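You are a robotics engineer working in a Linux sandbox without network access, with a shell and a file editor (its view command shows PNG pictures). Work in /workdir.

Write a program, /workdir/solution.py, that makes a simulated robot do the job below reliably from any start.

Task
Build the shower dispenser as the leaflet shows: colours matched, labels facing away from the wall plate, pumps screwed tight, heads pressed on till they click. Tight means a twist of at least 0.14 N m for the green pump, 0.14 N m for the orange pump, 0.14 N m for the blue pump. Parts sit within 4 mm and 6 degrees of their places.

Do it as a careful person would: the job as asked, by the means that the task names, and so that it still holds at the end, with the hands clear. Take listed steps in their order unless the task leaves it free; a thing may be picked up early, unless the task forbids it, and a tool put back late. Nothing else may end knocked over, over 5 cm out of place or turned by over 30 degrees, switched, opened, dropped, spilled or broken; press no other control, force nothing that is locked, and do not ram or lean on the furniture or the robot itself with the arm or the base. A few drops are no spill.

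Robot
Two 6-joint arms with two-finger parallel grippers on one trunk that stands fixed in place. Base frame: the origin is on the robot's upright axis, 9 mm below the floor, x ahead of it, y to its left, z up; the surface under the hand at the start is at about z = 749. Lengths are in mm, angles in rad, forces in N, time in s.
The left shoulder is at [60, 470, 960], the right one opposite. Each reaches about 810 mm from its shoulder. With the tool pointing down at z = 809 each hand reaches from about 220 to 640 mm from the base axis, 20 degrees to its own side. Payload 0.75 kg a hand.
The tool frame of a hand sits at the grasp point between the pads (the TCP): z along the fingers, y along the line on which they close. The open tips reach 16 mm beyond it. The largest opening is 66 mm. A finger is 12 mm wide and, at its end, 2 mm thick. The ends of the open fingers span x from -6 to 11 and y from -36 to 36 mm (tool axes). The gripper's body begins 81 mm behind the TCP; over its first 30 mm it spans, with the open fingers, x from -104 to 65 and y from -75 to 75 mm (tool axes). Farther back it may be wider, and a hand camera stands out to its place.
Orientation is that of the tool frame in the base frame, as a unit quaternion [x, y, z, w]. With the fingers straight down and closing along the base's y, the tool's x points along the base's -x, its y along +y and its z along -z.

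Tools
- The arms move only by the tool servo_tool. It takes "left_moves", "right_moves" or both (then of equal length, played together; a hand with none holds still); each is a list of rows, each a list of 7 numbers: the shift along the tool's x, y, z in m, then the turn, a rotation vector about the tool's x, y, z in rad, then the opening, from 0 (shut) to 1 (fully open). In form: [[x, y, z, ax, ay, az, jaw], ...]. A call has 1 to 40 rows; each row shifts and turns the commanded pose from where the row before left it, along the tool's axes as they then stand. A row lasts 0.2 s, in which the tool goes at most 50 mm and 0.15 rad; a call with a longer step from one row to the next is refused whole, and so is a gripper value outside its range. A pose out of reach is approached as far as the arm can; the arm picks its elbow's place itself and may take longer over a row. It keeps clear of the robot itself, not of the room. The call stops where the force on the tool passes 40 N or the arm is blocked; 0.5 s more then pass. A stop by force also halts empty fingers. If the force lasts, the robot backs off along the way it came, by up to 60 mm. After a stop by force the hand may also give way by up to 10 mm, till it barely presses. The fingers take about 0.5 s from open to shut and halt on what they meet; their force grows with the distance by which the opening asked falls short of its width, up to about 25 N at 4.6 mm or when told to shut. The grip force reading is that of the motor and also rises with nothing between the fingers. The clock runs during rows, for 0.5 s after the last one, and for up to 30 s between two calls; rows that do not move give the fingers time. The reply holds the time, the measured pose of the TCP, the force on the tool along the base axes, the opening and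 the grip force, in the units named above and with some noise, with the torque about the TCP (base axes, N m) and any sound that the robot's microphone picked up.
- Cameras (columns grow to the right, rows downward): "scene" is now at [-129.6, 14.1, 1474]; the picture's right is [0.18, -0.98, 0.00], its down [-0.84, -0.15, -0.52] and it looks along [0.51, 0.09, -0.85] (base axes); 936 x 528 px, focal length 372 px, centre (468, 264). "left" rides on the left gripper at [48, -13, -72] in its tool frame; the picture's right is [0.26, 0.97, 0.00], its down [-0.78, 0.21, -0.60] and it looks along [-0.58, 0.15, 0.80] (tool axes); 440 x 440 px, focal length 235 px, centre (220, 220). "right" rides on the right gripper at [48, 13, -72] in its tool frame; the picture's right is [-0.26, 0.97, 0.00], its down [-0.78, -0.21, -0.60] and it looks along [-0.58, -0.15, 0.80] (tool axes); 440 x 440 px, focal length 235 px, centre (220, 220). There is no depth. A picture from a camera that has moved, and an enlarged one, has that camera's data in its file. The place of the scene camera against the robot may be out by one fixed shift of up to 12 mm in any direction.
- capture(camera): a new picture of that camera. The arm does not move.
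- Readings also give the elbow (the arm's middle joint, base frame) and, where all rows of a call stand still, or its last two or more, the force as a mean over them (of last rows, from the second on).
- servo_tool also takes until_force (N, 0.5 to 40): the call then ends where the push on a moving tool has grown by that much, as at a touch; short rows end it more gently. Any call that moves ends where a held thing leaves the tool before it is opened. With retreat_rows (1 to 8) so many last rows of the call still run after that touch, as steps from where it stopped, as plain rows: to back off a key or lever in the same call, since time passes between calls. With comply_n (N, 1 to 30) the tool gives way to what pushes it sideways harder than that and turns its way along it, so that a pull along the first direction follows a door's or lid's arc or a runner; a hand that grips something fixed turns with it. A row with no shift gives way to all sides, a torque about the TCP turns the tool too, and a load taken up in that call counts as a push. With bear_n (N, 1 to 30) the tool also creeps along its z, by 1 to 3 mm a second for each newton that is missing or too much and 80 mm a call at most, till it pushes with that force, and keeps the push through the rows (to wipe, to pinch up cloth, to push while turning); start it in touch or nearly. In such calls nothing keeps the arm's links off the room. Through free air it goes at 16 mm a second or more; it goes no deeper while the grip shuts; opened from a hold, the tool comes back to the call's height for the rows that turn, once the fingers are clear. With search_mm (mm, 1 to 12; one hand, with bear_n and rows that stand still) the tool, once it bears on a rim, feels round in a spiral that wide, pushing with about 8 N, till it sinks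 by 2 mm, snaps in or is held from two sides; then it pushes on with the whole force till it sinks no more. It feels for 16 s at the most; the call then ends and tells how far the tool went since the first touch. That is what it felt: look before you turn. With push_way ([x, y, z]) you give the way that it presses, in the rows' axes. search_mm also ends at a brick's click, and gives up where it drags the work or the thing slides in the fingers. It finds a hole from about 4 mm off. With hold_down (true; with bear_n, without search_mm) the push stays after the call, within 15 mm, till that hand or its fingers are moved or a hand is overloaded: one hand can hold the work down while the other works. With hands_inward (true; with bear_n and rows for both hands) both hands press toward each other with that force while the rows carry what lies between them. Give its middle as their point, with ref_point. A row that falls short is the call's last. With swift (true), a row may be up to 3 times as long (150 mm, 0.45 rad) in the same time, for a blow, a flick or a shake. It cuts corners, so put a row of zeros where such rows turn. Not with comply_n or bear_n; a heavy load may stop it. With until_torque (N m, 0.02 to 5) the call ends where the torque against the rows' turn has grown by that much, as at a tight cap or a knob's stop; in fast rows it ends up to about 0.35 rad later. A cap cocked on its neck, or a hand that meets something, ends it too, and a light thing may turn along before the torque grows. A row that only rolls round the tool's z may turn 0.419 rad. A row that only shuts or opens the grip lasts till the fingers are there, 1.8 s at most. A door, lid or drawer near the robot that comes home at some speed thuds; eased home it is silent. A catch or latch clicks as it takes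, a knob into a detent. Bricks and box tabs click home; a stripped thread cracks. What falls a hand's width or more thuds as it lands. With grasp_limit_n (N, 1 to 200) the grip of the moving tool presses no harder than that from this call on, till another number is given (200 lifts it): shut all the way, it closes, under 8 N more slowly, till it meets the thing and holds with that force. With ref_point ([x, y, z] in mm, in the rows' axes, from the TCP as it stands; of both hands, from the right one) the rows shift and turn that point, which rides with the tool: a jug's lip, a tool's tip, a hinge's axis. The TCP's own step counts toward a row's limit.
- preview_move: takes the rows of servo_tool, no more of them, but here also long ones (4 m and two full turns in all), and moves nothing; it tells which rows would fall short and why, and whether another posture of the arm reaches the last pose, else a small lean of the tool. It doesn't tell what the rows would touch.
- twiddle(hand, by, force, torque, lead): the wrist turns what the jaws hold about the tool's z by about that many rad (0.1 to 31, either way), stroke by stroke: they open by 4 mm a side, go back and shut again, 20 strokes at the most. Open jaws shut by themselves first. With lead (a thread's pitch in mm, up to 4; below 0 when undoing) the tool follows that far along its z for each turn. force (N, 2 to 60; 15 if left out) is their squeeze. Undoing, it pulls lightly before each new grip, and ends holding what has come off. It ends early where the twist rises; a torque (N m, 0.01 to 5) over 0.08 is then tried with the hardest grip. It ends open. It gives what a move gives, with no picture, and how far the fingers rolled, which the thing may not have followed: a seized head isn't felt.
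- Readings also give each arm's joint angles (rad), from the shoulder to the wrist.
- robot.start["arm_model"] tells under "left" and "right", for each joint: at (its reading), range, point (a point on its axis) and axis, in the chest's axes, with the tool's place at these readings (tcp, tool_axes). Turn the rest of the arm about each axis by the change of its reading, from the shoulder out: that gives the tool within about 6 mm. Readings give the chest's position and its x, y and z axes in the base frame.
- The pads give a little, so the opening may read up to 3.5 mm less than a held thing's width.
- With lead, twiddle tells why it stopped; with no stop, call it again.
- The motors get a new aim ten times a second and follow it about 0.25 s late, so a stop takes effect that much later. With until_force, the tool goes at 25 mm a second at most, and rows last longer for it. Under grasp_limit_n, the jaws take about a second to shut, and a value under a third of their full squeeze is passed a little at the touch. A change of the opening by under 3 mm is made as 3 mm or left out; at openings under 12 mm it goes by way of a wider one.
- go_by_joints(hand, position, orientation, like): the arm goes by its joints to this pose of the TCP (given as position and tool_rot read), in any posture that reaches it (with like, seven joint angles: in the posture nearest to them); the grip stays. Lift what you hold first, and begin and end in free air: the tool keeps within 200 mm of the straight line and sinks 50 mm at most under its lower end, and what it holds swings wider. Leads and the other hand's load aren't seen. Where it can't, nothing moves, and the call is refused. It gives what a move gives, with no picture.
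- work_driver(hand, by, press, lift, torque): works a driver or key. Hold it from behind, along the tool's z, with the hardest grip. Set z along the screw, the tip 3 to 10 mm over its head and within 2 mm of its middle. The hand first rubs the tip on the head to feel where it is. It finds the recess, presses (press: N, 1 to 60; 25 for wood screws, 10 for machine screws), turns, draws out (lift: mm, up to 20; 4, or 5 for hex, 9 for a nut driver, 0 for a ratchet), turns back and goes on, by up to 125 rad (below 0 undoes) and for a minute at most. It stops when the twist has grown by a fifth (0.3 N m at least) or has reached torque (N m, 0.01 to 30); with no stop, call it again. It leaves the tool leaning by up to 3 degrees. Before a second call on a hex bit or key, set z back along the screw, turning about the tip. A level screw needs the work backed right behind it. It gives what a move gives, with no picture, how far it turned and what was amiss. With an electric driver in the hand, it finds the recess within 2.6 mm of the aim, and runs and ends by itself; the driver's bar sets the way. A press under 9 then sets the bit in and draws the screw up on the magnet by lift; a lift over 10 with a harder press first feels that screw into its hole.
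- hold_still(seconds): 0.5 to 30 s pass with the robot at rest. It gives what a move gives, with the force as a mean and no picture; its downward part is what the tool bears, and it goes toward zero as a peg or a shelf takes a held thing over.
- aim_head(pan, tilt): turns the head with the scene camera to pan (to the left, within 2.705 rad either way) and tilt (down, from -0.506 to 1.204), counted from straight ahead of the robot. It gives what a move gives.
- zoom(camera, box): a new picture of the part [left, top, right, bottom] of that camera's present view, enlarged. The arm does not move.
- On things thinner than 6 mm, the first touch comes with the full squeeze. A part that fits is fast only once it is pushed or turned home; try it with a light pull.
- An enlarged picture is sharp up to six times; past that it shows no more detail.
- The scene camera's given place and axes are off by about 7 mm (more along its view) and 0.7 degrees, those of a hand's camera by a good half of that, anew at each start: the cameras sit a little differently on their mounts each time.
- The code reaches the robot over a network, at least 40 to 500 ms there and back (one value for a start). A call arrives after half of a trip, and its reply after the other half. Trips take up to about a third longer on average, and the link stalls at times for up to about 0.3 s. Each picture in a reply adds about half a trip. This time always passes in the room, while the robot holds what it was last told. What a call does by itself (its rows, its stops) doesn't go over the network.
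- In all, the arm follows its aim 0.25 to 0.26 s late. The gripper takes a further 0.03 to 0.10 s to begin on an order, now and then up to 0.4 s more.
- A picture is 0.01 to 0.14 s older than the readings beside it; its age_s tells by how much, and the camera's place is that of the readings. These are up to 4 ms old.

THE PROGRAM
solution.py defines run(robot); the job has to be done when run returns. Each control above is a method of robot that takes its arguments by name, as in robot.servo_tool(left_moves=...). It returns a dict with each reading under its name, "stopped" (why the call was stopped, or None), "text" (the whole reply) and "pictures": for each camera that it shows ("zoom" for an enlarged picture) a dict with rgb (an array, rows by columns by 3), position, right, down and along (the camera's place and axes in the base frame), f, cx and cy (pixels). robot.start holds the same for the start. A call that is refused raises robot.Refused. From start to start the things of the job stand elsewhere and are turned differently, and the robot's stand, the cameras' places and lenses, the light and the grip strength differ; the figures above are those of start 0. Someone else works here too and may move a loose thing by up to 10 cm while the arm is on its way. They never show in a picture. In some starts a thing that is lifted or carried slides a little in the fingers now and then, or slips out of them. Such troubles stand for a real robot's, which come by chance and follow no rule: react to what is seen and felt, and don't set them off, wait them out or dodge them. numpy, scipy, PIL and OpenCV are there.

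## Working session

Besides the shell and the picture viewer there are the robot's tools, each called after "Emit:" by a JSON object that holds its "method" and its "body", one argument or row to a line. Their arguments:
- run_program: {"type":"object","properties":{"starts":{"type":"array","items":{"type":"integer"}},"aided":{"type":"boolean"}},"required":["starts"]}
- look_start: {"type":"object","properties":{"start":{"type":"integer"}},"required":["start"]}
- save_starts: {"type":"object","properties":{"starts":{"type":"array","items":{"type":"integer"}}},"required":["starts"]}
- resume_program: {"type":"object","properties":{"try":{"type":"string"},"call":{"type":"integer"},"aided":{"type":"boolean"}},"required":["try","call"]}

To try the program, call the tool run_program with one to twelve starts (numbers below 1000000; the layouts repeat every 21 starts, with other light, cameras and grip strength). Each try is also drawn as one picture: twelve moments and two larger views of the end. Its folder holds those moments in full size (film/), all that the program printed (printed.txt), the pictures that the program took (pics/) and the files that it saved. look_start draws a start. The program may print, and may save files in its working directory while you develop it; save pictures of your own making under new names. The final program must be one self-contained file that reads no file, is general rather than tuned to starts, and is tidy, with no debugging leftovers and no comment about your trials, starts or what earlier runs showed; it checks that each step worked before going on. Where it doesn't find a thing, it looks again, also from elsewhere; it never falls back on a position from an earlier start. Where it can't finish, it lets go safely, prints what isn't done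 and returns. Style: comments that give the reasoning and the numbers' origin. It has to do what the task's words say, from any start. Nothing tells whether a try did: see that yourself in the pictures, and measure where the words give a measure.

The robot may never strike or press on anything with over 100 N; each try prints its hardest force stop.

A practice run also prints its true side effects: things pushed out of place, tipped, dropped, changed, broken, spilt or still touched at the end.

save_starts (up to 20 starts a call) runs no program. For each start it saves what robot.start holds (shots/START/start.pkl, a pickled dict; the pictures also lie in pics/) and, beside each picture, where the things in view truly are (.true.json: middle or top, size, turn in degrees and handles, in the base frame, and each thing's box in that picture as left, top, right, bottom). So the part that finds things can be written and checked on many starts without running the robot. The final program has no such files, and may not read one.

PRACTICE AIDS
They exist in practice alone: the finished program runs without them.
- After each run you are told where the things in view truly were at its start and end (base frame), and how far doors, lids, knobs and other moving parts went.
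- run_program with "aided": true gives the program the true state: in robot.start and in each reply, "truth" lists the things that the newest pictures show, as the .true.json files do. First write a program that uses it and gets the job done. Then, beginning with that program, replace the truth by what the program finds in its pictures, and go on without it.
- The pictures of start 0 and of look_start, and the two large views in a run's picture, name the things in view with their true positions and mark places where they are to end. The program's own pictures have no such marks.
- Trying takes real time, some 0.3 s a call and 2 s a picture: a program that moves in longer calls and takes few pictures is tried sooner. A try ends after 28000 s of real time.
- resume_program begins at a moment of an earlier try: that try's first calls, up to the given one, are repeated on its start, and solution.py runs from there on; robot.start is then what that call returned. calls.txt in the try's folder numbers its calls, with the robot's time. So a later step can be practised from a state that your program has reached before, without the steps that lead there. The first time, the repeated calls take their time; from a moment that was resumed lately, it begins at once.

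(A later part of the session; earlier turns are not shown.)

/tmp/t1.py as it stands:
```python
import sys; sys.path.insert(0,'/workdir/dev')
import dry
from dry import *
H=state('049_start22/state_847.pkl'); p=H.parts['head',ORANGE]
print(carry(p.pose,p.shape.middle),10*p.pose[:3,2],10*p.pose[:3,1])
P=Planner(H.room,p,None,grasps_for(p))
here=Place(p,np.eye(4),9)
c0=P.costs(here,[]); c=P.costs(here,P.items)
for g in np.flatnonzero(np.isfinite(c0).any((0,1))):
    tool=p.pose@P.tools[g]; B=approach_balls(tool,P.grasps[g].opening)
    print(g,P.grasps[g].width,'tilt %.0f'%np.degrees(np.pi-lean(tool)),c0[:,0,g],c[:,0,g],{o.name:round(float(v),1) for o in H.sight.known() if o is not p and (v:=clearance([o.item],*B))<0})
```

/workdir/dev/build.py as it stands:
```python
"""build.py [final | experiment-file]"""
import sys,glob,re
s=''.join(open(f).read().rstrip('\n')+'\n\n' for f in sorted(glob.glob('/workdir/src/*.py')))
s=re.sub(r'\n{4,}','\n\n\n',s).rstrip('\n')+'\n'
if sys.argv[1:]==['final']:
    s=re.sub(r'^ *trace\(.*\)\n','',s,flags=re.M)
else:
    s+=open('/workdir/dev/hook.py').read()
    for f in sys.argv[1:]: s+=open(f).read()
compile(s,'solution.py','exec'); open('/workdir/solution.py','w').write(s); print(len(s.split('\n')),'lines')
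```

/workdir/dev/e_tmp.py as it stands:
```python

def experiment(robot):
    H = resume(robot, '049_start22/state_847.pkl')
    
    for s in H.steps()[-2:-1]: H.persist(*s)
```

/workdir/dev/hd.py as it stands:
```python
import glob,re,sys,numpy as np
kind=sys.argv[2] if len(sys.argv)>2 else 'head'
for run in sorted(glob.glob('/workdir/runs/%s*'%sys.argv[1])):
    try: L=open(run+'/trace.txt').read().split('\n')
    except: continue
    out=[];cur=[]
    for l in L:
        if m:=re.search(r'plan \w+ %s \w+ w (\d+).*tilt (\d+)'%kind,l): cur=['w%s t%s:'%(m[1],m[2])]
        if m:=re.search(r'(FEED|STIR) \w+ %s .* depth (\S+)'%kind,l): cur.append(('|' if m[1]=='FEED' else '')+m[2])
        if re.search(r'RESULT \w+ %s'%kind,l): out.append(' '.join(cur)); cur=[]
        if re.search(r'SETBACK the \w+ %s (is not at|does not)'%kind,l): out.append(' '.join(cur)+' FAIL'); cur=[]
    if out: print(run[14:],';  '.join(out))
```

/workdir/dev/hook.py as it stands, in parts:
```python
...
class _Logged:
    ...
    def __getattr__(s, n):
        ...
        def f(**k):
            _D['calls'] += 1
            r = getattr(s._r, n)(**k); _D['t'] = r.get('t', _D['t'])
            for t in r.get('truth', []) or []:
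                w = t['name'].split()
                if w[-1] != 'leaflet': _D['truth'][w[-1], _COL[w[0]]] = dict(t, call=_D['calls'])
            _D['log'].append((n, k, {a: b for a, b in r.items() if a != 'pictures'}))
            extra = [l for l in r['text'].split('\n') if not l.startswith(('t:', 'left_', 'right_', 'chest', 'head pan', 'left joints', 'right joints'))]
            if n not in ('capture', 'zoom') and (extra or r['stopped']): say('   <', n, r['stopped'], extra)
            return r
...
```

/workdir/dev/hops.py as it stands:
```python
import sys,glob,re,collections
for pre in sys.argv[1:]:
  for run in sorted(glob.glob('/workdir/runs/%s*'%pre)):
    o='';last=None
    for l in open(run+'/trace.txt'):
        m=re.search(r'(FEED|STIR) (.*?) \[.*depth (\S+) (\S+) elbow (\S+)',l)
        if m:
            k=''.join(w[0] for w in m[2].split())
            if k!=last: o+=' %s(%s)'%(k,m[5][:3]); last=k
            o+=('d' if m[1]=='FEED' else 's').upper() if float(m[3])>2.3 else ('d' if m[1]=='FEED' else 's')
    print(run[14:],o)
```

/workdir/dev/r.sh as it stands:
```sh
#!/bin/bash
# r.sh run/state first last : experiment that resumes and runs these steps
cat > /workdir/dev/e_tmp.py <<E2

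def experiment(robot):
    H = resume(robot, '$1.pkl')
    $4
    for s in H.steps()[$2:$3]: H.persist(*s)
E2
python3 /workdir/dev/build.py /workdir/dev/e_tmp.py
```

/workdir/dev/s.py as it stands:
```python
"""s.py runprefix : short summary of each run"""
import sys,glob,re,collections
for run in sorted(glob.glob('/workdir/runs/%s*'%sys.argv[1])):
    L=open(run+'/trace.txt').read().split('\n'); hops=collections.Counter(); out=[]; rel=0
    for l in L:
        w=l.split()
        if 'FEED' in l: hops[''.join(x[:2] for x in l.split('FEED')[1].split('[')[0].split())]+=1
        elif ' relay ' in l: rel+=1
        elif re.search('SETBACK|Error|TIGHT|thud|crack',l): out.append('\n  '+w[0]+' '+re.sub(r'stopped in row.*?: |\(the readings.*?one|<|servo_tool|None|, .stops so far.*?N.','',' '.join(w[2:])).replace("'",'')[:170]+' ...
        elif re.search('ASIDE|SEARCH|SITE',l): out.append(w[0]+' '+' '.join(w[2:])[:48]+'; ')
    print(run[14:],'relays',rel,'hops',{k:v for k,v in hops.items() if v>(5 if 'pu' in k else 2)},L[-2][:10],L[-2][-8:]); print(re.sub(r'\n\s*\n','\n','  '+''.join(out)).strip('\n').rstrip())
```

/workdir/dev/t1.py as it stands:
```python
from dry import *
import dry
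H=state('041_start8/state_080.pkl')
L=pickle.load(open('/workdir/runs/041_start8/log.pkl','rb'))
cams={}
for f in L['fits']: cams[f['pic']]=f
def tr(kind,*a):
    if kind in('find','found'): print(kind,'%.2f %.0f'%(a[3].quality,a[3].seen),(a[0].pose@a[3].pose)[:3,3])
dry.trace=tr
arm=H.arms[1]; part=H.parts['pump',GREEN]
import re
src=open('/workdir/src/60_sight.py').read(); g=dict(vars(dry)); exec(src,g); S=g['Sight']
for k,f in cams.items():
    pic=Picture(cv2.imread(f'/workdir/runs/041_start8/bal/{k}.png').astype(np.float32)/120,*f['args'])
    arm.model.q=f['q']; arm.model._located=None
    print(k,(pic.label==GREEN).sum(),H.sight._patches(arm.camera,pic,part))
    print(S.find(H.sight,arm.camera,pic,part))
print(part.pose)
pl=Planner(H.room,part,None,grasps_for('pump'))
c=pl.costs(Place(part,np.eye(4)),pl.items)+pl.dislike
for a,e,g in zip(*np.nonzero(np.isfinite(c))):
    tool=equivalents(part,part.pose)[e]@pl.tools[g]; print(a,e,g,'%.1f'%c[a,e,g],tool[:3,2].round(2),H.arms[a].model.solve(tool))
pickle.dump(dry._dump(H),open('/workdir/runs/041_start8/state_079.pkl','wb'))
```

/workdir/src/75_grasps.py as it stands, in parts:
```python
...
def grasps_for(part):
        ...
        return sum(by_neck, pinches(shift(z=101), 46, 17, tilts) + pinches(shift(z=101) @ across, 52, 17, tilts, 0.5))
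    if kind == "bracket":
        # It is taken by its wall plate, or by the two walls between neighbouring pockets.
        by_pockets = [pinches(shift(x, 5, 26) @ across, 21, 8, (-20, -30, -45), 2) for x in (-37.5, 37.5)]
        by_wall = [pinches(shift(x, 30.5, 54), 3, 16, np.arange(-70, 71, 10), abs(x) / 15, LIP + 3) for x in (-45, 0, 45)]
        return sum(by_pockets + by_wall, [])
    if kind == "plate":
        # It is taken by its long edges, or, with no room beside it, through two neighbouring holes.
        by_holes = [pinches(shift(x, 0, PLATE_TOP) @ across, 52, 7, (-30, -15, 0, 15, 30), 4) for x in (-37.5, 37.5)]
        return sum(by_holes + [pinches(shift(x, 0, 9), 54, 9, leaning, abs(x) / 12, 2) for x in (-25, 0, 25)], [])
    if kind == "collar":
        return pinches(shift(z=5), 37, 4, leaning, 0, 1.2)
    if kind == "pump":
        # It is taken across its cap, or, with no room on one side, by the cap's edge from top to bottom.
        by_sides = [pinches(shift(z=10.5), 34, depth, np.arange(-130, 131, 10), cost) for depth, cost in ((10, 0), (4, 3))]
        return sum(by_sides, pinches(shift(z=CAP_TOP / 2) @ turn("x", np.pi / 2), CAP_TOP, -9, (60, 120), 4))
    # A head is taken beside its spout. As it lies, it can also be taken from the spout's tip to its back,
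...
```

```bash
cd /workdir/dev; python3 /tmp/t1.py | grep " 18.2 " | awk 'NR%2==1' | cut -c1-200
```

```text
182 18.2 tilt 56 [1.3 inf] [inf inf] {'orange bottle': -9.8, 'orange pump': -14.8, 'blue pump': -16.4, 'orange collar': -3.9}
184 18.2 tilt 46 [ 1. inf] [inf inf] {'orange bottle': -10.2, 'orange pump': -14.2}
186 18.2 tilt 36 [0.7 inf] [inf inf] {'orange bottle': -6.3, 'orange pump': -12.8}
188 18.2 tilt 27 [0.4 inf] [inf inf] {'orange bottle': -1.5, 'orange pump': -11.4}
190 18.2 tilt 18 [0.2 inf] [inf inf] {'orange pump': -6.5, 'green head': -3.5}
192 18.2 tilt 10 [0.1 inf] [inf inf] {'green head': -7.8}
194 18.2 tilt 10 [0.1 inf] [inf inf] {'green head': -10.0}
196 18.2 tilt 17 [0.3 inf] [inf inf] {'green pump': -1.2, 'green head': -12.1}
198 18.2 tilt 26 [0.5 inf] [inf inf] {'green pump': -3.0, 'green head': -10.1}
200 18.2 tilt 36 [0.8 6.7] [inf inf] {'green pump': -4.3, 'green head': -10.8}
202 18.2 tilt 45 [1.3 3.8] [inf inf] {'green bottle': -0.3, 'green pump': -5.4, 'green collar': -1.4, 'green head': -8.3}
204 18.2 tilt 55 [2.3 inf] [inf inf] {'green bottle': -1.1, 'green pump': -6.2, 'green collar': -4.8, 'green head': -6.6}
206 18.2 tilt 65 [7.4 inf] [inf inf] {'green bottle': -1.8, 'plate': -0.1, 'green pump': -6.6, 'green collar': -8.5, 'green head': -3.3}
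```

```bash
cd /workdir; dev/r.sh 047_start27/state_186 6 8
```

```text
2769 lines
```

Emit:
{"method": "resume_program", "body": {
  "try": "047_start27",
  "call": 186,
  "aided": true
}}

```text
start 27: the program ran to its end; ended at 420 s after 64 calls; force stops 1, the hardest at 42 N; side effects: none; picture: runs/050_start27/film.png
truly, at the start (base frame, mm): dispenser bracket middle [381.0, -89.0, 765.0], turned 84.0 degrees; shampoo bottle middle [568.0, 443.0, 803.0], turned 81.0 degrees; green collar middle [344.0, 302.0, 735.0], turned -141.0 degrees; conditioner bottle middle [249.0, 367.0, 803.0], turned -113.0 degrees; orange collar middle [519.0, 199.0, 735.0], turned 139.0 degrees; body wash bottle middle [488.0, 102.0, 803.0], turned 176.0 degrees; blue collar middle [476.0, -25.0, 735.0], turned 174.0 degrees; neck plate middle [241.0, 124.0, 738.0], turned 85.0 degrees; green pump middle [293.0, -125.0, 742.0], turned 137.0 degrees; green pump head middle [335.0, -275.0, 739.0], turned 13.0 degrees; orange pump middle [408.0, -414.0, 742.0], turned -47.0 degrees; orange pump head middle [357.0, -412.0, 739.0], turned 91.0 degrees; blue pump middle [582.0, -288.0, 742.0], turned 157.0 degrees; blue pump head middle [331.0, 117.0, 739.0], turned 95.0 degrees
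truly, at the end (base frame, mm): dispenser bracket middle [477.0, 357.0, 765.0], turned -30.0 degrees; shampoo bottle middle [411.0, 392.0, 807.0], turned -30.0 degrees; green collar middle [411.0, 393.0, 858.0], turned -96.0 degrees; conditioner bottle middle [476.0, 355.0, 807.0], turned -30.0 degrees; orange collar middle [519.0, 199.0, 735.0], turned 139.0 degrees; body wash bottle middle [541.0, 317.0, 807.0], turned -30.0 degrees; blue collar middle [476.0, -25.0, 735.0], turned 174.0 degrees; neck plate middle [477.0, 355.0, 845.0], turned 150.0 degrees; green pump middle [293.0, -125.0, 742.0], turned 137.0 degrees; green pump head middle [335.0, -275.0, 739.0], turned 13.0 degrees; orange pump middle [408.0, -414.0, 742.0], turned -47.0 degrees; orange pump head middle [357.0, -412.0, 739.0], turned 91.0 degrees; blue pump middle [582.0, -288.0, 742.0], turned 157.0 degrees; blue pump head middle [331.0, 117.0, 739.0], turned 95.0 degrees
```

```bash
cd /workdir; grep -vE "  mv |PRESS" runs/050_start27/trace.txt | sed -E 's/ (.bo|br|.pu|.he):[0-9.!]+//g' | cut -c1-170 | head -60
```

```text
186     0  plan plate left w 52 at [250.5 161.4 751.8] tilt 15 q [0.9 0.6 1.9 0.3 0.9 0.6] cost 0.5
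187   337    < servo_tool None ['stops so far: 1, the hardest at 42 N']
188   337   look l oco:0.80 pl:0.74 pl:0.75
188   337  plan plate left w 52 at [250.5 161.4 751.9] tilt 15 q [0.9 0.6 1.9 0.3 0.9 0.6] cost 0.2
189   339    < servo_tool None ['stops so far: 1, the hardest at 42 N']
190   340    < servo_tool None ['stops so far: 1, the hardest at 42 N']
191   340   look l pl:0.82
192   342    < servo_tool None ['stops so far: 1, the hardest at 42 N']
193   344    < servo_tool None ['stops so far: 1, the hardest at 42 N']
194   345    < servo_tool None ['stops so far: 1, the hardest at 42 N']
194   345  gripped plate 47.4 of 52 force 32.9
195   346    < servo_tool None ['stops so far: 1, the hardest at 42 N']
196   346   look l pl:1.02 gco:0.80 in hand [-0.5  0.6  1.  -0.2  0.  -0. ]
196   346  bring plate relay [430.  165.  728.2] -90
197   350    < servo_tool None ['stops so far: 1, the hardest at 42 N']
198   350   look l pl:1.02 gco:0.71 oco:0.67 in hand [-0.6  0.5  1.  -0.2 -0.2 -0. ]
199   352    < servo_tool None ['stops so far: 1, the hardest at 42 N']
200   353    < servo_tool None ['stops so far: 1, the hardest at 42 N']
201   354    < servo_tool None ['stops so far: 1, the hardest at 42 N']
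202   356    < servo_tool None ['stops so far: 1, the hardest at 42 N']
203   358    < servo_tool None ['stops so far: 1, the hardest at 42 N']
204   358   look l gco:0.73 oco:0.78 pl:0.72 pl:0.72
204   358  plan plate left w 54 at [431.2 160.1 746.2] tilt 0 q [ 0.7  0.8  1.5  0.   0.9 -0.9] cost 0.4
205   362    < servo_tool None ['stops so far: 1, the hardest at 42 N']
206   362   look l oco:0.70 bco:0.62 pl:0.71 pl:0.71
206   362  plan plate left w 54 at [431.1 160.1 746.1] tilt 0 q [ 0.7  0.8  1.5  0.   0.9 -0.9] cost 0.1
207   364    < servo_tool None ['stops so far: 1, the hardest at 42 N']
208   366    < servo_tool None ['stops so far: 1, the hardest at 42 N']
209   367    < servo_tool None ['stops so far: 1, the hardest at 42 N']
210   367   look l pl:0.78
211   369    < servo_tool None ['stops so far: 1, the hardest at 42 N']
212   370    < servo_tool None ['stops so far: 1, the hardest at 42 N']
213   371    < servo_tool None ['stops so far: 1, the hardest at 42 N']
213   371  gripped plate 53.4 of 54 force 32.6
214   373    < servo_tool None ['stops so far: 1, the hardest at 42 N']
215   373   look l pl:1.05 oco:0.68 bco:0.65 in hand [-0.2  0.   0.1 -0.1 -0.3 -0.1]
215   373  bring plate GOAL [478.2 357.3 834.7] -30
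216   377    < servo_tool None ['stops so far: 1, the hardest at 42 N']
217   377   look l pl:0.93 LOST ['obo'] in hand [-0.1 -0.  -0.1 -0.1 -0.2  0.1]
218   379    < servo_tool None ['stops so far: 1, the hardest at 42 N']
219   379   look l pl:0.84 in hand [-0.1 -0.  -0.2 -0.2 -0.3  0.1]
220   380    < servo_tool None ['stops so far: 1, the hardest at 42 N']
221   382    < servo_tool None ['stops so far: 1, the hardest at 42 N']
222   382   look l pl:0.96 in hand [-0.2  0.   0.1 -0.2  0.   0.1]
222   382   FEED plate [ 0.1  0.5 -6.3] 0.5 depth 5.7 12.0 elbow 1.67
223   384    < servo_tool None ['stops so far: 1, the hardest at 42 N']
223   384   DOWN [0.8 0.7 1.6]
224   385    < servo_tool None ['stops so far: 1, the hardest at 42 N']
225   388    < servo_tool None ['stops so far: 1, the hardest at 42 N']
226   388   look l pl:0.83
226   388   RESULT plate [-0.   0.5  2.3  0.3  0.4  0.5]
226   388 STAGE put the neck plate on cpu 3
226   388  plan green collar left w 37 at [348.4 300.3 745.7] tilt 10 q [ 0.6  0.5  2.  -0.1  0.7 -0.4] cost 0.3
227   391    < servo_tool None ['stops so far: 1, the hardest at 42 N']
228   391   look l oco:0.79 bco:0.68 gco:0.77 gco:0.77
228   391  plan green collar left w 37 at [348.1 300.5 745.8] tilt 10 q [ 0.6  0.5  2.  -0.1  0.7 -0.4] cost 0.2
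229   393    < servo_tool None ['stops so far: 1, the hardest at 42 N']
230   395    < servo_tool None ['stops so far: 1, the hardest at 42 N']
231   395   look l gco:0.64
232   396    < servo_tool None ['stops so far: 1, the hardest at 42 N']
```

```bash
cd /workdir; sed -i 's/@ across, 52, 7, (-30, -15/@ across, 48, 7, (-30, -15/' src/75_grasps.py; sed -i "s/'left joints', 'right joints'))/'left joints', 'right joints', 'stops so far'))/" dev/hook.py; python3 dev/build.py
```

```text
2764 lines
```

Emit:
{"method": "run_program", "body": {
  "starts": [32,34],
  "aided": true
}}

```text
start 32: the program ran to its end; ended at 1283 s after 764 calls; force stops 0; side effects: none; picture: runs/051_start32/film.png
truly, at the start (base frame, mm): dispenser bracket middle [462.0, 3.0, 770.0], turned 166.0 degrees; shampoo bottle middle [575.0, 156.0, 807.0], turned 62.0 degrees; green collar middle [449.0, 405.0, 739.0], turned -26.0 degrees; conditioner bottle middle [620.0, 275.0, 807.0], turned -9.0 degrees; orange collar middle [450.0, 280.0, 739.0], turned -116.0 degrees; body wash bottle middle [397.0, 189.0, 807.0], turned -67.0 degrees; blue collar middle [342.0, 282.0, 739.0], turned -44.0 degrees; neck plate middle [276.0, 30.0, 743.0], turned -96.0 degrees; green pump middle [553.0, -484.0, 746.0], turned -141.0 degrees; green pump head middle [418.0, -479.0, 744.0], turned 164.0 degrees; orange pump middle [391.0, -222.0, 746.0], turned 139.0 degrees; orange pump head middle [444.0, -229.0, 744.0], turned -86.0 degrees; blue pump middle [358.0, -229.0, 746.0], turned 118.0 degrees; blue pump head middle [567.0, -134.0, 744.0], turned 18.0 degrees
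truly, at the end (base frame, mm): dispenser bracket middle [379.0, 122.0, 770.0], turned 58.0 degrees; shampoo bottle middle [341.0, 57.0, 811.0], turned 58.0 degrees; green collar middle [342.0, 58.0, 862.0], turned 95.0 degrees; conditioner bottle middle [380.0, 122.0, 811.0], turned 57.0 degrees; orange collar middle [381.0, 122.0, 862.0], turned -85.0 degrees; body wash bottle middle [419.0, 185.0, 811.0], turned 57.0 degrees; blue collar middle [420.0, 186.0, 862.0], turned 161.0 degrees; neck plate middle [381.0, 122.0, 850.0], turned -121.0 degrees; green pump middle [341.0, 57.0, 832.0], turned -68.0 degrees; green pump head middle [351.0, 51.0, 907.0], turned 60.0 degrees; orange pump middle [380.0, 122.0, 832.0], turned -39.0 degrees; orange pump head middle [390.0, 116.0, 907.0], turned 61.0 degrees; blue pump middle [419.0, 185.0, 832.0], turned 86.0 degrees; blue pump head middle [429.0, 179.0, 907.0], turned 60.0 degrees
The dispenser is built.

start 34: the program ran to its end; ended at 1517 s after 811 calls; force stops 0; side effects: none; picture: runs/051_start34/film.png
truly, at the start (base frame, mm): dispenser bracket middle [552.0, -339.0, 783.0], turned -96.0 degrees; shampoo bottle middle [597.0, -40.0, 820.0], turned 37.0 degrees; green collar middle [481.0, -92.0, 752.0], turned -70.0 degrees; conditioner bottle middle [371.0, 232.0, 820.0], turned 115.0 degrees; orange collar middle [614.0, 55.0, 752.0], turned -22.0 degrees; body wash bottle middle [699.0, 185.0, 820.0], turned -17.0 degrees; blue collar middle [522.0, 362.0, 752.0], turned 71.0 degrees; neck plate middle [388.0, -39.0, 756.0], turned -95.0 degrees; green pump middle [303.0, -410.0, 759.0], turned -66.0 degrees; green pump head middle [265.0, -400.0, 757.0], turned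 -152.0 degrees; orange pump middle [383.0, -256.0, 760.0], turned -68.0 degrees; orange pump head middle [651.0, -455.0, 757.0], turned -126.0 degrees; blue pump middle [280.0, -309.0, 759.0], turned 19.0 degrees; blue pump head middle [278.0, -246.0, 757.0], turned 157.0 degrees
truly, at the end (base frame, mm): dispenser bracket middle [370.0, -147.0, 783.0], turned -75.0 degrees; shampoo bottle middle [349.0, -74.0, 824.0], turned -76.0 degrees; green collar middle [350.0, -75.0, 875.0], turned -49.0 degrees; conditioner bottle middle [368.0, -147.0, 824.0], turned -76.0 degrees; orange collar middle [369.0, -147.0, 875.0], turned -56.0 degrees; body wash bottle middle [387.0, -220.0, 824.0], turned -76.0 degrees; blue collar middle [388.0, -220.0, 875.0], turned 34.0 degrees; neck plate middle [369.0, -146.0, 863.0], turned -76.0 degrees; green pump middle [349.0, -74.0, 845.0], turned -171.0 degrees; green pump head middle [338.0, -77.0, 920.0], turned -76.0 degrees; orange pump middle [368.0, -147.0, 845.0], turned -84.0 degrees; orange pump head middle [357.0, -151.0, 920.0], turned -75.0 degrees; blue pump middle [387.0, -220.0, 845.0], turned -173.0 degrees; blue pump head middle [376.0, -223.0, 920.0], turned -76.0 degrees
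The dispenser is built.
```

```bash
cd /workdir; python3 dev/s.py 051; python3 dev/hops.py 051; python3 dev/hd.py 051
```

```text
051_start32 relays 5 hops {} 764  1282   cpu 102
  33 SITE 12.874840362701573 [380. 120.] 59.999999999; 33 ASIDE blue bottle; 51 ASIDE plate;
051_start34 relays 6 hops {'orpu': 6, 'blpu': 6} 811  1516   cpu 102
  33 SITE 10.249559806125804 [ 380. -140.] -75.000000; 33 ASIDE plate; 51 ASIDE orange pump; 
  81 TIGHT route 0.72
051_start32  gb(1.5)DD ob(1.2)DD bb(1.5)DD p(1.5)D gc(1.4)D oc(1.6)D bc(1.7)D gp(1.5)DDD op(1.5)DDD bp(1.4)DDdssdssD gh(0.8)dS oh(0.9)dS bh(1.8)DS
051_start34  gb(1.3)DD ob(1.7)DD bb(1.8)DD p(0.9)D gc(1.5)D oc(0.9)dsS bc(1.8)D gp(1.5)DDD op(1.8)DDdssdssdssD bp(1.6)dssdssDDdssD gh(1.1)D oh(1.7)dS bh(1.6)D
051_start32 w22 t30: |1.6 4.1;  w44 t40: |1.2 3.0;  w22 t20: |2.7 3.7
051_start34 w22 t10: |3.5;  w22 t20: |0.5 3.9;  w22 t0: |4.0
```

```bash
cd /workdir; grep -hE "(FEED|STIR) \w+ pump" runs/051_start3*/trace.txt | grep -E " 0 elbow" | cut -c1-90;  grep -hE "(FEED|STIR) blue pump" runs/051_start34/trace.txt | grep -E "112.0 elbow" | cut -c1-90; grep -hE "plan \w+ pump|RESULT \w+ pump" runs/051_start3*/trace.txt | cut -c1-130 | awk '/plan/{l=$0} /RESULT/{print l; print}'
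```

```text
319   455   FEED green pump [ 0.3  0.5 -5.9] 0.6 depth 5.8 0 elbow 1.54
370   538   FEED orange pump [ 0.5  0.1 -5.8] 0.6 depth 5.7 0 elbow 1.67
420   616   FEED blue pump [ 1.  -1.2 -0.6] 3.9 depth -0.2 0 elbow 1.61
422   621   STIR blue pump [ 0.7 -1.6 -0.8] 4.0 depth -0.0 0 elbow 1.61
424   625   STIR blue pump [ 0.1 -1.3 -0.8] 4.3 depth -0.1 0 elbow 1.61
429   629   FEED blue pump [ 0.9 -0.4 -0.2] 0.3 depth 0.1 0 elbow 1.60
431   633   STIR blue pump [ 0.8 -1.2 -0.2] 0.4 depth 0.1 0 elbow 1.60
433   637   STIR blue pump [-1.4 -0.9 -1.2] 0.9 depth 1.0 0 elbow 1.61
439   643   FEED blue pump [ 1.6 -0.1 -6.2] 0.8 depth 6.0 0 elbow 1.60
399   723   FEED green pump [-0.7 -0.  -5.4] 1.1 depth 5.2 0 elbow 1.60
430   769   FEED orange pump [1.4 1.7 0. ] 3.8 depth -0.8 0 elbow 1.95
432   774   STIR orange pump [ 0.2  1.7 -0.1] 3.8 depth -0.7 0 elbow 1.95
434   778   STIR orange pump [ 1.1  2.5 -0.2] 4.0 depth -0.6 0 elbow 1.94
441   786   FEED orange pump [0.6 2.  0.4] 1.5 depth -0.7 0 elbow 1.95
443   791   STIR orange pump [ 0.5  2.7 -0.1] 3.4 depth -0.7 0 elbow 1.95
445   795   STIR orange pump [-0.4  1.8 -0.1] 3.3 depth -0.6 0 elbow 1.95
450   801   FEED orange pump [2.6 0.8 0.1] 3.5 depth -0.9 0 elbow 1.95
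452   805   STIR orange pump [ 0.9 -0.1  0.1] 4.3 depth -1.0 0 elbow 1.95
454   810   STIR orange pump [ 0.4 -0.2 -0.3] 5.1 depth -0.7 0 elbow 1.95
461   818   FEED orange pump [ 0.3  1.1 -5.4] 0.6 depth 5.2 0 elbow 1.96
510   893   FEED blue pump [0.8 1.7 0.1] 4.0 depth -1.0 0 elbow 1.79
512   897   STIR blue pump [ 0.1  1.  -0.1] 3.6 depth -0.7 0 elbow 1.79
514   902   STIR blue pump [ 0.   1.2 -0. ] 3.8 depth -0.8 0 elbow 1.79
519   908   FEED blue pump [ 0.6 -0.3 -4.9] 0.4 depth 4.9 0 elbow 1.79
481   851   FEED blue pump [-0.8  3.   0.8] 0.4 depth -0.9 -112.0 elbow 1.60
483   856   STIR blue pump [-0.1  4.3  0.4] 0.6 depth -0.5 -112.0 elbow 1.60
485   860   STIR blue pump [0.  3.1 0.5] 1.3 depth -0.8 -112.0 elbow 1.60
491   867   FEED blue pump [-0.8  5.   0.8] 0.7 depth -1.0 -112.0 elbow 1.60
493   871   STIR blue pump [-1.6  5.3  0.7] 0.9 depth -0.9 -112.0 elbow 1.61
495   875   STIR blue pump [1.4 3.3 0.5] 2.3 depth -0.9 -112.0 elbow 1.61
500   881   FEED blue pump [-1.9 -0.2 -4.9] 1.5 depth 4.6 -112.0 elbow 1.64
292   423  plan green pump right w 34 at [ 598.8 -511.5  759.8] tilt 15 q [-0.2  0.9  1.2  0.3  1.   0.1] cost 0.5
322   458   RESULT green pump [-0.9  0.2  1.6  0.6 -0.3  0. ]
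343   506  plan orange pump left w 34 at [ 337.7 -108.2  760.7] tilt 35 q [ 1.3  1.1  1.  -0.7  0.8  1.7] cost 1.5
373   542   RESULT orange pump [-0.1  1.2  0.1 -0.9 -0.7 -0. ]
395   586  plan blue pump left w 34 at [ 341.9 -102.3  760.8] tilt 33 q [ 1.2  1.   1.1 -0.6  0.7  1. ] cost 1.1
442   647   RESULT blue pump [-0.  -1.  -0.1  1.3  0.8 -0. ]
371   684  plan green pump right w 34 at [ 348.6 -370.9  772.2] tilt 14 q [ 0.4  0.4  2.1 -0.1  0.9 -0.3] cost 2.6
402   727   RESULT green pump [-0.9  0.1  1.3  0.1  0.1  0. ]
404   733  plan orange pump right w 34 at [ 539.5 -165.   768.1] tilt 23 q [ 0.6  0.8  1.4 -0.4  0.7  0.9] cost 0.4
464   822   RESULT orange pump [-1.1 -0.   0.4 -0.2  0.2 -0. ]
466   827  plan blue pump right w 34 at [ 309.2 -354.8  765. ] tilt 33 q [0.  0.4 2.3 0.8 0.8 0.5] cost 0.9
523   914   RESULT blue pump [0.7 0.2 1.5 0.7 0.4 0. ]
```

Emit:
{"method": "run_program", "body": {
  "starts": [37,39,40,43,48,44,42,45],
  "aided": true
}}

```text
start 37: the program ran to its end; ended at 1466 s after 862 calls; force stops 0; side effects: none; picture: runs/052_start37/film.png
truly, at the start (base frame, mm): dispenser bracket middle [576.0, -26.0, 775.0], turned -91.0 degrees; shampoo bottle middle [625.0, 304.0, 812.0], turned 147.0 degrees; green collar middle [312.0, 368.0, 744.0], turned -86.0 degrees; conditioner bottle middle [432.0, 460.0, 812.0], turned 134.0 degrees; orange collar middle [555.0, 367.0, 744.0], turned 93.0 degrees; body wash bottle middle [315.0, 505.0, 812.0], turned 156.0 degrees; blue collar middle [312.0, 286.0, 744.0], turned -70.0 degrees; neck plate middle [457.0, 182.0, 748.0], turned -28.0 degrees; green pump middle [675.0, -310.0, 752.0], turned 44.0 degrees; green pump head middle [599.0, -396.0, 749.0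], turned -103.0 degrees; orange pump middle [360.0, -89.0, 752.0], turned 129.0 degrees; orange pump head middle [491.0, -91.0, 749.0], turned 0.0 degrees; blue pump middle [681.0, -378.0, 751.0], turned -53.0 degrees; blue pump head middle [412.0, -72.0, 749.0], turned 179.0 degrees
truly, at the end (base frame, mm): dispenser bracket middle [492.0, -291.0, 775.0], turned -90.0 degrees; shampoo bottle middle [490.0, -215.0, 816.0], turned -91.0 degrees; green collar middle [490.0, -216.0, 867.0], turned -13.0 degrees; conditioner bottle middle [490.0, -292.0, 816.0], turned -90.0 degrees; orange collar middle [490.0, -292.0, 867.0], turned 91.0 degrees; body wash bottle middle [490.0, -366.0, 816.0], turned -91.0 degrees; blue collar middle [490.0, -366.0, 867.0], turned 13.0 degrees; neck plate middle [490.0, -291.0, 855.0], turned -90.0 degrees; green pump middle [490.0, -215.0, 837.0], turned 125.0 degrees; green pump head middle [479.0, -216.0, 912.0], turned -89.0 degrees; orange pump middle [490.0, -292.0, 837.0], turned -173.0 degrees; orange pump head middle [478.0, -292.0, 912.0], turned -88.0 degrees; blue pump middle [490.0, -366.0, 837.0], turned -158.0 degrees; blue pump head middle [479.0, -366.0, 912.0], turned -90.0 degrees
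Trying to put the neck plate on: the plate has moved
The dispenser is built.

start 39: the program ran to its end; ended at 1704 s after 940 calls; force stops 0; side effects: none; picture: runs/052_start39/film.png
truly, at the start (base frame, mm): dispenser bracket middle [423.0, -58.0, 777.0], turned -107.0 degrees; shampoo bottle middle [329.0, 83.0, 815.0], turned -73.0 degrees; green collar middle [595.0, -18.0, 747.0], turned -96.0 degrees; conditioner bottle middle [628.0, 296.0, 815.0], turned 107.0 degrees; orange collar middle [591.0, 62.0, 747.0], turned 20.0 degrees; body wash bottle middle [433.0, 145.0, 815.0], turned 163.0 degrees; blue collar middle [526.0, 143.0, 747.0], turned -122.0 degrees; neck plate middle [307.0, -107.0, 750.0], turned -96.0 degrees; green pump middle [458.0, -574.0, 754.0], turned 141.0 degrees; green pump head middle [354.0, -275.0, 751.0], turned 78.0 degrees; orange pump middle [475.0, -119.0, 755.0], turned -131.0 degrees; orange pump head middle [287.0, -273.0, 751.0], turned 95.0 degrees; blue pump middle [499.0, -200.0, 755.0], turned 17.0 degrees; blue pump head middle [481.0, -387.0, 751.0], turned -112.0 degrees; dispenser leaflet middle [745.0, -177.0, 875.0], turned -104.0 degrees
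truly, at the end (base frame, mm): dispenser bracket middle [400.0, 312.0, 777.0], turned 58.0 degrees; shampoo bottle middle [361.0, 247.0, 819.0], turned 58.0 degrees; green collar middle [362.0, 248.0, 870.0], turned 1.0 degrees; conditioner bottle middle [402.0, 311.0, 819.0], turned 58.0 degrees; orange collar middle [402.0, 312.0, 870.0], turned -118.0 degrees; body wash bottle middle [441.0, 375.0, 819.0], turned 57.0 degrees; blue collar middle [441.0, 375.0, 870.0], turned -117.0 degrees; neck plate middle [402.0, 312.0, 857.0], turned -122.0 degrees; green pump middle [361.0, 247.0, 840.0], turned -111.0 degrees; green pump head middle [371.0, 241.0, 915.0], turned 59.0 degrees; orange pump middle [402.0, 311.0, 840.0], turned 102.0 degrees; orange pump head middle [412.0, 305.0, 915.0], turned 60.0 degrees; blue pump middle [441.0, 375.0, 839.0], turned 88.0 degrees; blue pump head middle [451.0, 369.0, 915.0], turned 59.0 degrees
Trying to put the blue pump in: the blue pump does not go in
The dispenser is built.

start 40: the program ran to its end; ended at 1500 s after 854 calls; force stops 0; side effects: none; picture: runs/052_start40/film.png
truly, at the start (base frame, mm): dispenser bracket middle [432.0, -99.0, 778.0], turned 69.0 degrees; shampoo bottle middle [647.0, -60.0, 816.0], turned -80.0 degrees; green collar middle [617.0, 122.0, 748.0], turned 127.0 degrees; conditioner bottle middle [525.0, 181.0, 816.0], turned 13.0 degrees; orange collar middle [516.0, 101.0, 748.0], turned 140.0 degrees; body wash bottle middle [610.0, -183.0, 816.0], turned 162.0 degrees; blue collar middle [461.0, 446.0, 748.0], turned -161.0 degrees; neck plate middle [336.0, 113.0, 751.0], turned 75.0 degrees; green pump middle [278.0, -92.0, 755.0], turned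 74.0 degrees; green pump head middle [607.0, -290.0, 752.0], turned -41.0 degrees; orange pump middle [280.0, -200.0, 755.0], turned -121.0 degrees; orange pump head middle [261.0, -370.0, 752.0], turned 17.0 degrees; blue pump middle [379.0, -308.0, 755.0], turned -127.0 degrees; blue pump head middle [507.0, -344.0, 752.0], turned -44.0 degrees
truly, at the end (base frame, mm): dispenser bracket middle [354.0, 124.0, 778.0], turned 75.0 degrees; shampoo bottle middle [336.0, 52.0, 820.0], turned 75.0 degrees; green collar middle [337.0, 51.0, 871.0], turned -164.0 degrees; conditioner bottle middle [356.0, 123.0, 820.0], turned 74.0 degrees; orange collar middle [356.0, 122.0, 871.0], turned -169.0 degrees; body wash bottle middle [375.0, 195.0, 820.0], turned -106.0 degrees; blue collar middle [375.0, 196.0, 871.0], turned 77.0 degrees; neck plate middle [356.0, 123.0, 858.0], turned -105.0 degrees; green pump middle [336.0, 52.0, 840.0], turned -62.0 degrees; green pump head middle [347.0, 49.0, 916.0], turned 75.0 degrees; orange pump middle [356.0, 123.0, 840.0], turned 69.0 degrees; orange pump head middle [367.0, 119.0, 916.0], turned 74.0 degrees; blue pump middle [375.0, 195.0, 840.0], turned 135.0 degrees; blue pump head middle [386.0, 193.0, 916.0], turned 75.0 degrees
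Trying to press the green head on: the fingers missed the green head
The dispenser is built.

start 43: the program ran to its end; ended at 1710 s after 865 calls; force stops 0; side effects: none; picture: runs/052_start43/film.png
truly, at the start (base frame, mm): dispenser bracket middle [586.0, -101.0, 776.0], turned 116.0 degrees; shampoo bottle middle [567.0, 359.0, 813.0], turned -20.0 degrees; green collar middle [632.0, 240.0, 745.0], turned -168.0 degrees; conditioner bottle middle [548.0, 80.0, 813.0], turned 163.0 degrees; orange collar middle [400.0, 301.0, 745.0], turned -175.0 degrees; body wash bottle middle [451.0, 124.0, 813.0], turned -92.0 degrees; blue collar middle [309.0, 330.0, 745.0], turned 23.0 degrees; neck plate middle [304.0, 81.0, 749.0], turned -86.0 degrees; green pump middle [375.0, -308.0, 752.0], turned 152.0 degrees; green pump head middle [465.0, -212.0, 750.0], turned -39.0 degrees; orange pump middle [365.0, -185.0, 753.0], turned -89.0 degrees; orange pump head middle [455.0, -275.0, 750.0], turned 73.0 degrees; blue pump middle [330.0, -367.0, 752.0], turned 133.0 degrees; blue pump head middle [406.0, -26.0, 750.0], turned 151.0 degrees
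truly, at the end (base frame, mm): dispenser bracket middle [334.0, 120.0, 776.0], turned 90.0 degrees; shampoo bottle middle [336.0, 45.0, 817.0], turned 89.0 degrees; green collar middle [337.0, 45.0, 868.0], turned 162.0 degrees; conditioner bottle middle [336.0, 120.0, 817.0], turned 89.0 degrees; orange collar middle [336.0, 120.0, 868.0], turned 90.0 degrees; body wash bottle middle [335.0, 195.0, 817.0], turned 91.0 degrees; blue collar middle [336.0, 196.0, 868.0], turned -20.0 degrees; neck plate middle [336.0, 121.0, 856.0], turned -90.0 degrees; green pump middle [336.0, 45.0, 838.0], turned -50.0 degrees; green pump head middle [348.0, 45.0, 913.0], turned 91.0 degrees; orange pump middle [336.0, 120.0, 838.0], turned 80.0 degrees; orange pump head middle [348.0, 121.0, 913.0], turned 91.0 degrees; blue pump middle [335.0, 195.0, 838.0], turned -130.0 degrees; blue pump head middle [347.0, 195.0, 913.0], turned 90.0 degrees
Trying to put the blue pump in: the blue bottle is not where it was
The dispenser is built.

start 48: the program ran to its end; ended at 1358 s after 683 calls; force stops 0; side effects: none; picture: runs/052_start48/film.png
truly, at the start (base frame, mm): dispenser bracket middle [432.0, -138.0, 783.0], turned 84.0 degrees; shampoo bottle middle [619.0, 394.0, 820.0], turned 81.0 degrees; green collar middle [396.0, 253.0, 752.0], turned -141.0 degrees; conditioner bottle middle [300.0, 318.0, 820.0], turned -113.0 degrees; orange collar middle [571.0, 150.0, 752.0], turned 139.0 degrees; body wash bottle middle [539.0, 53.0, 820.0], turned 176.0 degrees; blue collar middle [527.0, -74.0, 752.0], turned 174.0 degrees; neck plate middle [292.0, 74.0, 756.0], turned 85.0 degrees; green pump middle [344.0, -174.0, 759.0], turned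 137.0 degrees; green pump head middle [385.0, -324.0, 757.0], turned 13.0 degrees; orange pump middle [459.0, -463.0, 759.0], turned -47.0 degrees; orange pump head middle [407.0, -461.0, 757.0], turned 91.0 degrees; blue pump middle [633.0, -337.0, 760.0], turned 157.0 degrees; blue pump head middle [383.0, 68.0, 757.0], turned 95.0 degrees
truly, at the end (base frame, mm): dispenser bracket middle [362.0, -155.0, 783.0], turned 59.0 degrees; shampoo bottle middle [325.0, -220.0, 824.0], turned 58.0 degrees; green collar middle [326.0, -220.0, 875.0], turned -91.0 degrees; conditioner bottle middle [364.0, -156.0, 824.0], turned 58.0 degrees; orange collar middle [364.0, -156.0, 875.0], turned 59.0 degrees; body wash bottle middle [403.0, -91.0, 824.0], turned 58.0 degrees; blue collar middle [403.0, -92.0, 875.0], turned 172.0 degrees; neck plate middle [364.0, -156.0, 863.0], turned -121.0 degrees; green pump middle [325.0, -220.0, 845.0], turned -8.0 degrees; green pump head middle [335.0, -226.0, 920.0], turned 59.0 degrees; orange pump middle [364.0, -156.0, 845.0], turned -74.0 degrees; orange pump head middle [374.0, -162.0, 920.0], turned 59.0 degrees; blue pump middle [403.0, -91.0, 845.0], turned 143.0 degrees; blue pump head middle [413.0, -98.0, 920.0], turned 59.0 degrees
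The dispenser is built.

start 44: the program ran to its end; ended at 1701 s after 966 calls; force stops 0; side effects: none; picture: runs/052_start44/film.png
truly, at the start (base frame, mm): dispenser bracket middle [583.0, 32.0, 778.0], turned -101.0 degrees; shampoo bottle middle [419.0, 307.0, 815.0], turned -10.0 degrees; green collar middle [247.0, 452.0, 747.0], turned 160.0 degrees; conditioner bottle middle [541.0, 396.0, 815.0], turned 35.0 degrees; orange collar middle [322.0, 119.0, 747.0], turned 164.0 degrees; body wash bottle middle [585.0, 225.0, 815.0], turned 30.0 degrees; blue collar middle [481.0, 104.0, 747.0], turned -23.0 degrees; neck plate middle [449.0, -84.0, 751.0], turned -108.0 degrees; green pump middle [395.0, -123.0, 762.0], turned 79.0 degrees; green pump head middle [424.0, 230.0, 752.0], turned 155.0 degrees; orange pump middle [398.0, -247.0, 755.0], turned 16.0 degrees; orange pump head middle [604.0, -178.0, 752.0], turned -12.0 degrees; blue pump middle [592.0, -312.0, 755.0], turned 97.0 degrees; blue pump head middle [402.0, -356.0, 752.0], turned 12.0 degrees
truly, at the end (base frame, mm): dispenser bracket middle [290.0, 126.0, 778.0], turned 89.0 degrees; shampoo bottle middle [291.0, 51.0, 819.0], turned 89.0 degrees; green collar middle [291.0, 52.0, 870.0], turned -116.0 degrees; conditioner bottle middle [292.0, 125.0, 819.0], turned 91.0 degrees; orange collar middle [292.0, 126.0, 870.0], turned 90.0 degrees; body wash bottle middle [292.0, 201.0, 819.0], turned 89.0 degrees; blue collar middle [292.0, 202.0, 870.0], turned -20.0 degrees; neck plate middle [292.0, 127.0, 858.0], turned 90.0 degrees; green pump middle [291.0, 51.0, 840.0], turned -86.0 degrees; green pump head middle [302.0, 51.0, 915.0],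 turned 89.0 degrees; orange pump middle [292.0, 125.0, 840.0], turned 164.0 degrees; orange pump head middle [303.0, 125.0, 915.0], turned 89.0 degrees; blue pump middle [292.0, 201.0, 840.0], turned 15.0 degrees; blue pump head middle [303.0, 201.0, 915.0], turned 90.0 degrees
Trying to put the orange bottle in: the label of the orange bottle faces the wall plate
Trying to put the blue bottle in: the right arm was stopped: stopped in row 6 (right hand): the held thing left the tool; the commanded pose is now the measured one
Trying to press the blue head on: the fingers missed the blue head
The dispenser is built.

start 42: the program ran to its end; ended at 1515 s after 834 calls; force stops 0; side effects: none; picture: runs/052_start42/film.png
truly, at the start (base frame, mm): dispenser bracket middle [467.0, 45.0, 774.0], turned -80.0 degrees; shampoo bottle middle [637.0, 193.0, 811.0], turned 9.0 degrees; green collar middle [504.0, 285.0, 743.0], turned -119.0 degrees; conditioner bottle middle [523.0, 372.0, 811.0], turned 148.0 degrees; orange collar middle [550.0, 521.0, 743.0], turned 156.0 degrees; body wash bottle middle [620.0, 100.0, 811.0], turned -71.0 degrees; blue collar middle [622.0, 287.0, 743.0], turned -38.0 degrees; neck plate middle [323.0, 163.0, 747.0], turned -93.0 degrees; green pump middle [266.0, -256.0, 751.0], turned -169.0 degrees; green pump head middle [370.0, -319.0, 748.0], turned -121.0 degrees; orange pump middle [364.0, -23.0, 751.0], turned -8.0 degrees; orange pump head middle [326.0, -242.0, 748.0], turned 128.0 degrees; blue pump middle [478.0, -169.0, 751.0], turned 177.0 degrees; blue pump head middle [306.0, -92.0, 748.0], turned 150.0 degrees
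truly, at the end (base frame, mm): dispenser bracket middle [378.0, 173.0, 774.0], turned 117.0 degrees; shampoo bottle middle [414.0, 108.0, 815.0], turned 117.0 degrees; green collar middle [414.0, 109.0, 866.0], turned -170.0 degrees; conditioner bottle middle [380.0, 175.0, 815.0], turned 117.0 degrees; orange collar middle [380.0, 175.0, 866.0], turned -128.0 degrees; body wash bottle middle [345.0, 241.0, 815.0], turned 117.0 degrees; blue collar middle [344.0, 241.0, 866.0], turned 123.0 degrees; neck plate middle [379.0, 176.0, 854.0], turned -62.0 degrees; green pump middle [414.0, 108.0, 836.0], turned -82.0 degrees; green pump head middle [424.0, 113.0, 912.0], turned 116.0 degrees; orange pump middle [380.0, 175.0, 836.0], turned 42.0 degrees; orange pump head middle [390.0, 180.0, 912.0], turned 118.0 degrees; blue pump middle [345.0, 241.0, 836.0], turned 40.0 degrees; blue pump head middle [355.0, 247.0, 912.0], turned 118.0 degrees
The dispenser is built.

start 45: the program ran to its end; ended at 1451 s after 788 calls; force stops 0; side effects: none; picture: runs/052_start45/film.png
truly, at the start (base frame, mm): dispenser bracket middle [416.0, 90.0, 770.0], turned -82.0 degrees; shampoo bottle middle [302.0, 292.0, 808.0], turned -64.0 degrees; green collar middle [220.0, 137.0, 740.0], turned 170.0 degrees; conditioner bottle middle [327.0, 478.0, 808.0], turned 151.0 degrees; orange collar middle [211.0, 297.0, 740.0], turned -116.0 degrees; body wash bottle middle [562.0, 160.0, 808.0], turned 51.0 degrees; blue collar middle [489.0, 379.0, 740.0], turned 140.0 degrees; neck plate middle [298.0, -2.0, 743.0], turned -104.0 degrees; green pump middle [462.0, -454.0, 747.0], turned 178.0 degrees; green pump head middle [375.0, -193.0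, 744.0], turned -145.0 degrees; orange pump middle [242.0, -93.0, 747.0], turned 77.0 degrees; orange pump head middle [627.0, -61.0, 744.0], turned 90.0 degrees; blue pump middle [290.0, -104.0, 756.0], turned -151.0 degrees; blue pump head middle [399.0, -306.0, 744.0], turned -169.0 degrees; dispenser leaflet middle [763.0, 144.0, 868.0], turned -84.0 degrees
truly, at the end (base frame, mm): dispenser bracket middle [374.0, 113.0, 770.0], turned 58.0 degrees; shampoo bottle middle [336.0, 49.0, 812.0], turned 57.0 degrees; green collar middle [337.0, 49.0, 863.0], turned -140.0 degrees; conditioner bottle middle [376.0, 113.0, 812.0], turned 57.0 degrees; orange collar middle [376.0, 113.0, 863.0], turned 59.0 degrees; body wash bottle middle [416.0, 176.0, 812.0], turned 57.0 degrees; blue collar middle [416.0, 176.0, 863.0], turned -43.0 degrees; neck plate middle [376.0, 113.0, 850.0], turned 58.0 degrees; green pump middle [336.0, 49.0, 832.0], turned -51.0 degrees; green pump head middle [346.0, 43.0, 908.0], turned 59.0 degrees; orange pump middle [376.0, 113.0, 832.0], turned -20.0 degrees; orange pump head middle [386.0, 107.0, 908.0], turned 59.0 degrees; blue pump middle [416.0, 176.0, 832.0], turned 83.0 degrees; blue pump head middle [425.0, 170.0, 908.0], turned 59.0 degrees
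The dispenser is built.
```

```bash
cd /workdir; python3 dev/s.py 052; python3 dev/hops.py 052; python3 dev/hd.py 052
```

```text
052_start37 relays 7 hops {'blpu': 6} 862  1466   cpu 127
  33 SITE 14.725248692538031 [ 500. -300.] -90.000000; 
  220 SETBACK the plate has moved [fit_plate, fit, bring, pick, grip]
052_start39 relays 7 hops {'blpu': 12} 940  1704   cpu 156
  34 SITE 9.375922153604883 [400. 320.] 59.9999999999; 
  516 SETBACK the blue pump does not go in [fit_pump, fit, feed]
052_start40 relays 7 hops {} 854  1500   cpu 134
  37 SITE 7.528965560868905 [360. 120.] 75.0; 37 ASIDE plate; 
  667 SETBACK the fingers missed the green head [fit_head, fit, bring, pick, grip]
052_start42 relays 5 hops {'blhe': 3} 834  1515   cpu 123
  33 SITE 6.660186148238989 [380. 180.] 119.999999999; 33 ASIDE plate;
052_start43 relays 4 hops {'blpu': 10} 865  1710   cpu 129
  33 SITE 18.30797307849064 [340. 120.] 90.0; 33 ASIDE plate; 52 ASIDE orange bottle; 
  441 SETBACK the blue bottle is not where it was [fit_pump, fit, feed, look_ahead]
052_start44 relays 10 hops {'orbo': 4} 966  1701   cpu 172
  88 SITE 10.572735347047573 [300. 120.] 90.0; 88 ASIDE orange collar; 108 ASIDE plate; 108 ASIDE green pump; 
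  240 SETBACK the label of the orange bottle faces the wall plate [fit_bottle]
  288 SETBACK the right arm was stopped: the held thing left the tool; the commanded pose is now the measured one [fit_bottle, fit, bring, carry_on, travel, hurry, move]
  914 SETBACK the fingers missed the blue head [fit_head, fit, bring, pick, grip]
052_start45 relays 5 hops {} 788  1451   cpu 119
  33 SITE 6.066206407143817 [380. 120.] 59.9999999999; 33 ASIDE plate; 33 ASIDE blue pump;
052_start48 relays 2 hops {} 683  1358   cpu 102
  33 SITE 6.09762835824936 [ 360. -160.] 59.999999999; 33 ASIDE green pump;
052_start37  gb(1.5)DD ob(1.6)DD bb(1.6)DD p(1.6)D gc(1.6)D oc(1.7)D bc(1.9)D gp(1.3)DDD op(2.1)DDdssD bp(1.5)DDdssdssdssD gh(1.2)dS oh(1.6)D bh(1.5)dS
052_start39  gb(1.9)DD ob(1.8)DD bb(1.8)DD p(1.8)D gc(1.5)dS oc(1.4)D bc(1.9)dssD gp(1.7)DDdssdssD op(1.6)DDdssD bp(1.8)DDdssdssdssdssdssdssdssDDD gh(1.9)DS oh(1.9)dS bh(1.7)dssD
052_start40  gb(0.9)DdS ob(1.5)DD bb(1.9)DD p(1.5)dssD gc(1.4)D oc(1.6)D bc(1.8)D gp(1.5)DDD op(1.6)DDdssD bp(1.6)DDD gh(0.6)dS oh(1.7)DS bh(1.9)DS
052_start42  gb(1.4)DD ob(1.6)DD bb(1.9)DD p(1.6)dsS gc(1.4)dsS oc(1.5)dssD bc(1.6)D gp(0.9)dSDdssD op(1.6)DDdssdssD bp(1.8)DDdssD gh(1.2)dssD oh(1.6)dS bh(1.7)dssdssD
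052_start43  gb(1.2)DdS ob(1.5)DD bb(1.8)DD p(1.5)dssD gc(1.6)DS oc(1.4)D bc(1.6)D gp(1.2)DDdS op(1.8)DDD bp(0.7)DDdssdssdssdssdssDDD gh(1.1)DS oh(0.9)DS bh(1.5)dS
052_start44  gb(1.6)DD ob(1.7)DDDD bb(1.8)DD p(1.5)D gc(1.7)D oc(1.5)D bc(2.0)D gp(1.2)DDdssD op(0.9)dSdSD bp(1.8)DDD gh(1.3)dS oh(1.8)dS bh(2.1)D
052_start45  gb(1.2)DD ob(1.4)dSD bb(1.4)DD p(1.4)D gc(1.5)dssD oc(1.6)D bc(1.5)D gp(1.2)DDD op(0.6)DDdsS bp(1.4)DDD gh(0.8)D oh(1.7)dS bh(1.8)DS
052_start48  gb(1.7)DD ob(0.9)DD bb(0.8)DD p(1.2)D gc(0.7)dS oc(0.9)dsS bc(1.6)D gp(1.7)DDD op(1.3)DDD bp(1.3)DDD gh(1.8)D oh(1.6)D bh(1.2)D
052_start37 w22 t0: |1.6 4.5;  w22 t10: |3.2;  w22 t0: |1.9 3.7
052_start39 w22 t10: |2.6 4.3;  w22 t10: |2.0 4.6;  w22 t0: |0.5 1.0 1.1 |5.2
052_start40 w22 t30: |1.2 4.8;  w22 t20: |2.7 4.0;  w22 t20: |2.8 4.4
052_start42 w22 t10: |0.7 0.6 0.7 |3.5;  w22 t0: |0.4 3.5;  w22 t30: |0.3 0.3 0.4 |0.3 0.4 0.8 |3.3
052_start43 w22 t20: |2.8 3.4;  w22 t40: |2.6 4.4;  w22 t20: |2.2 5.1
052_start44 w22 t0: |2.3 4.1;  w22 t20: |1.3 4.5;  w22 t30: |3.4
052_start45 w22 t20: |3.3;  w22 t20: |-0.0 3.4;  w22 t20: |2.9 4.3
052_start48 w22 t10: |4.5;  w22 t10: |3.3;  w22 t30: |3.6
```

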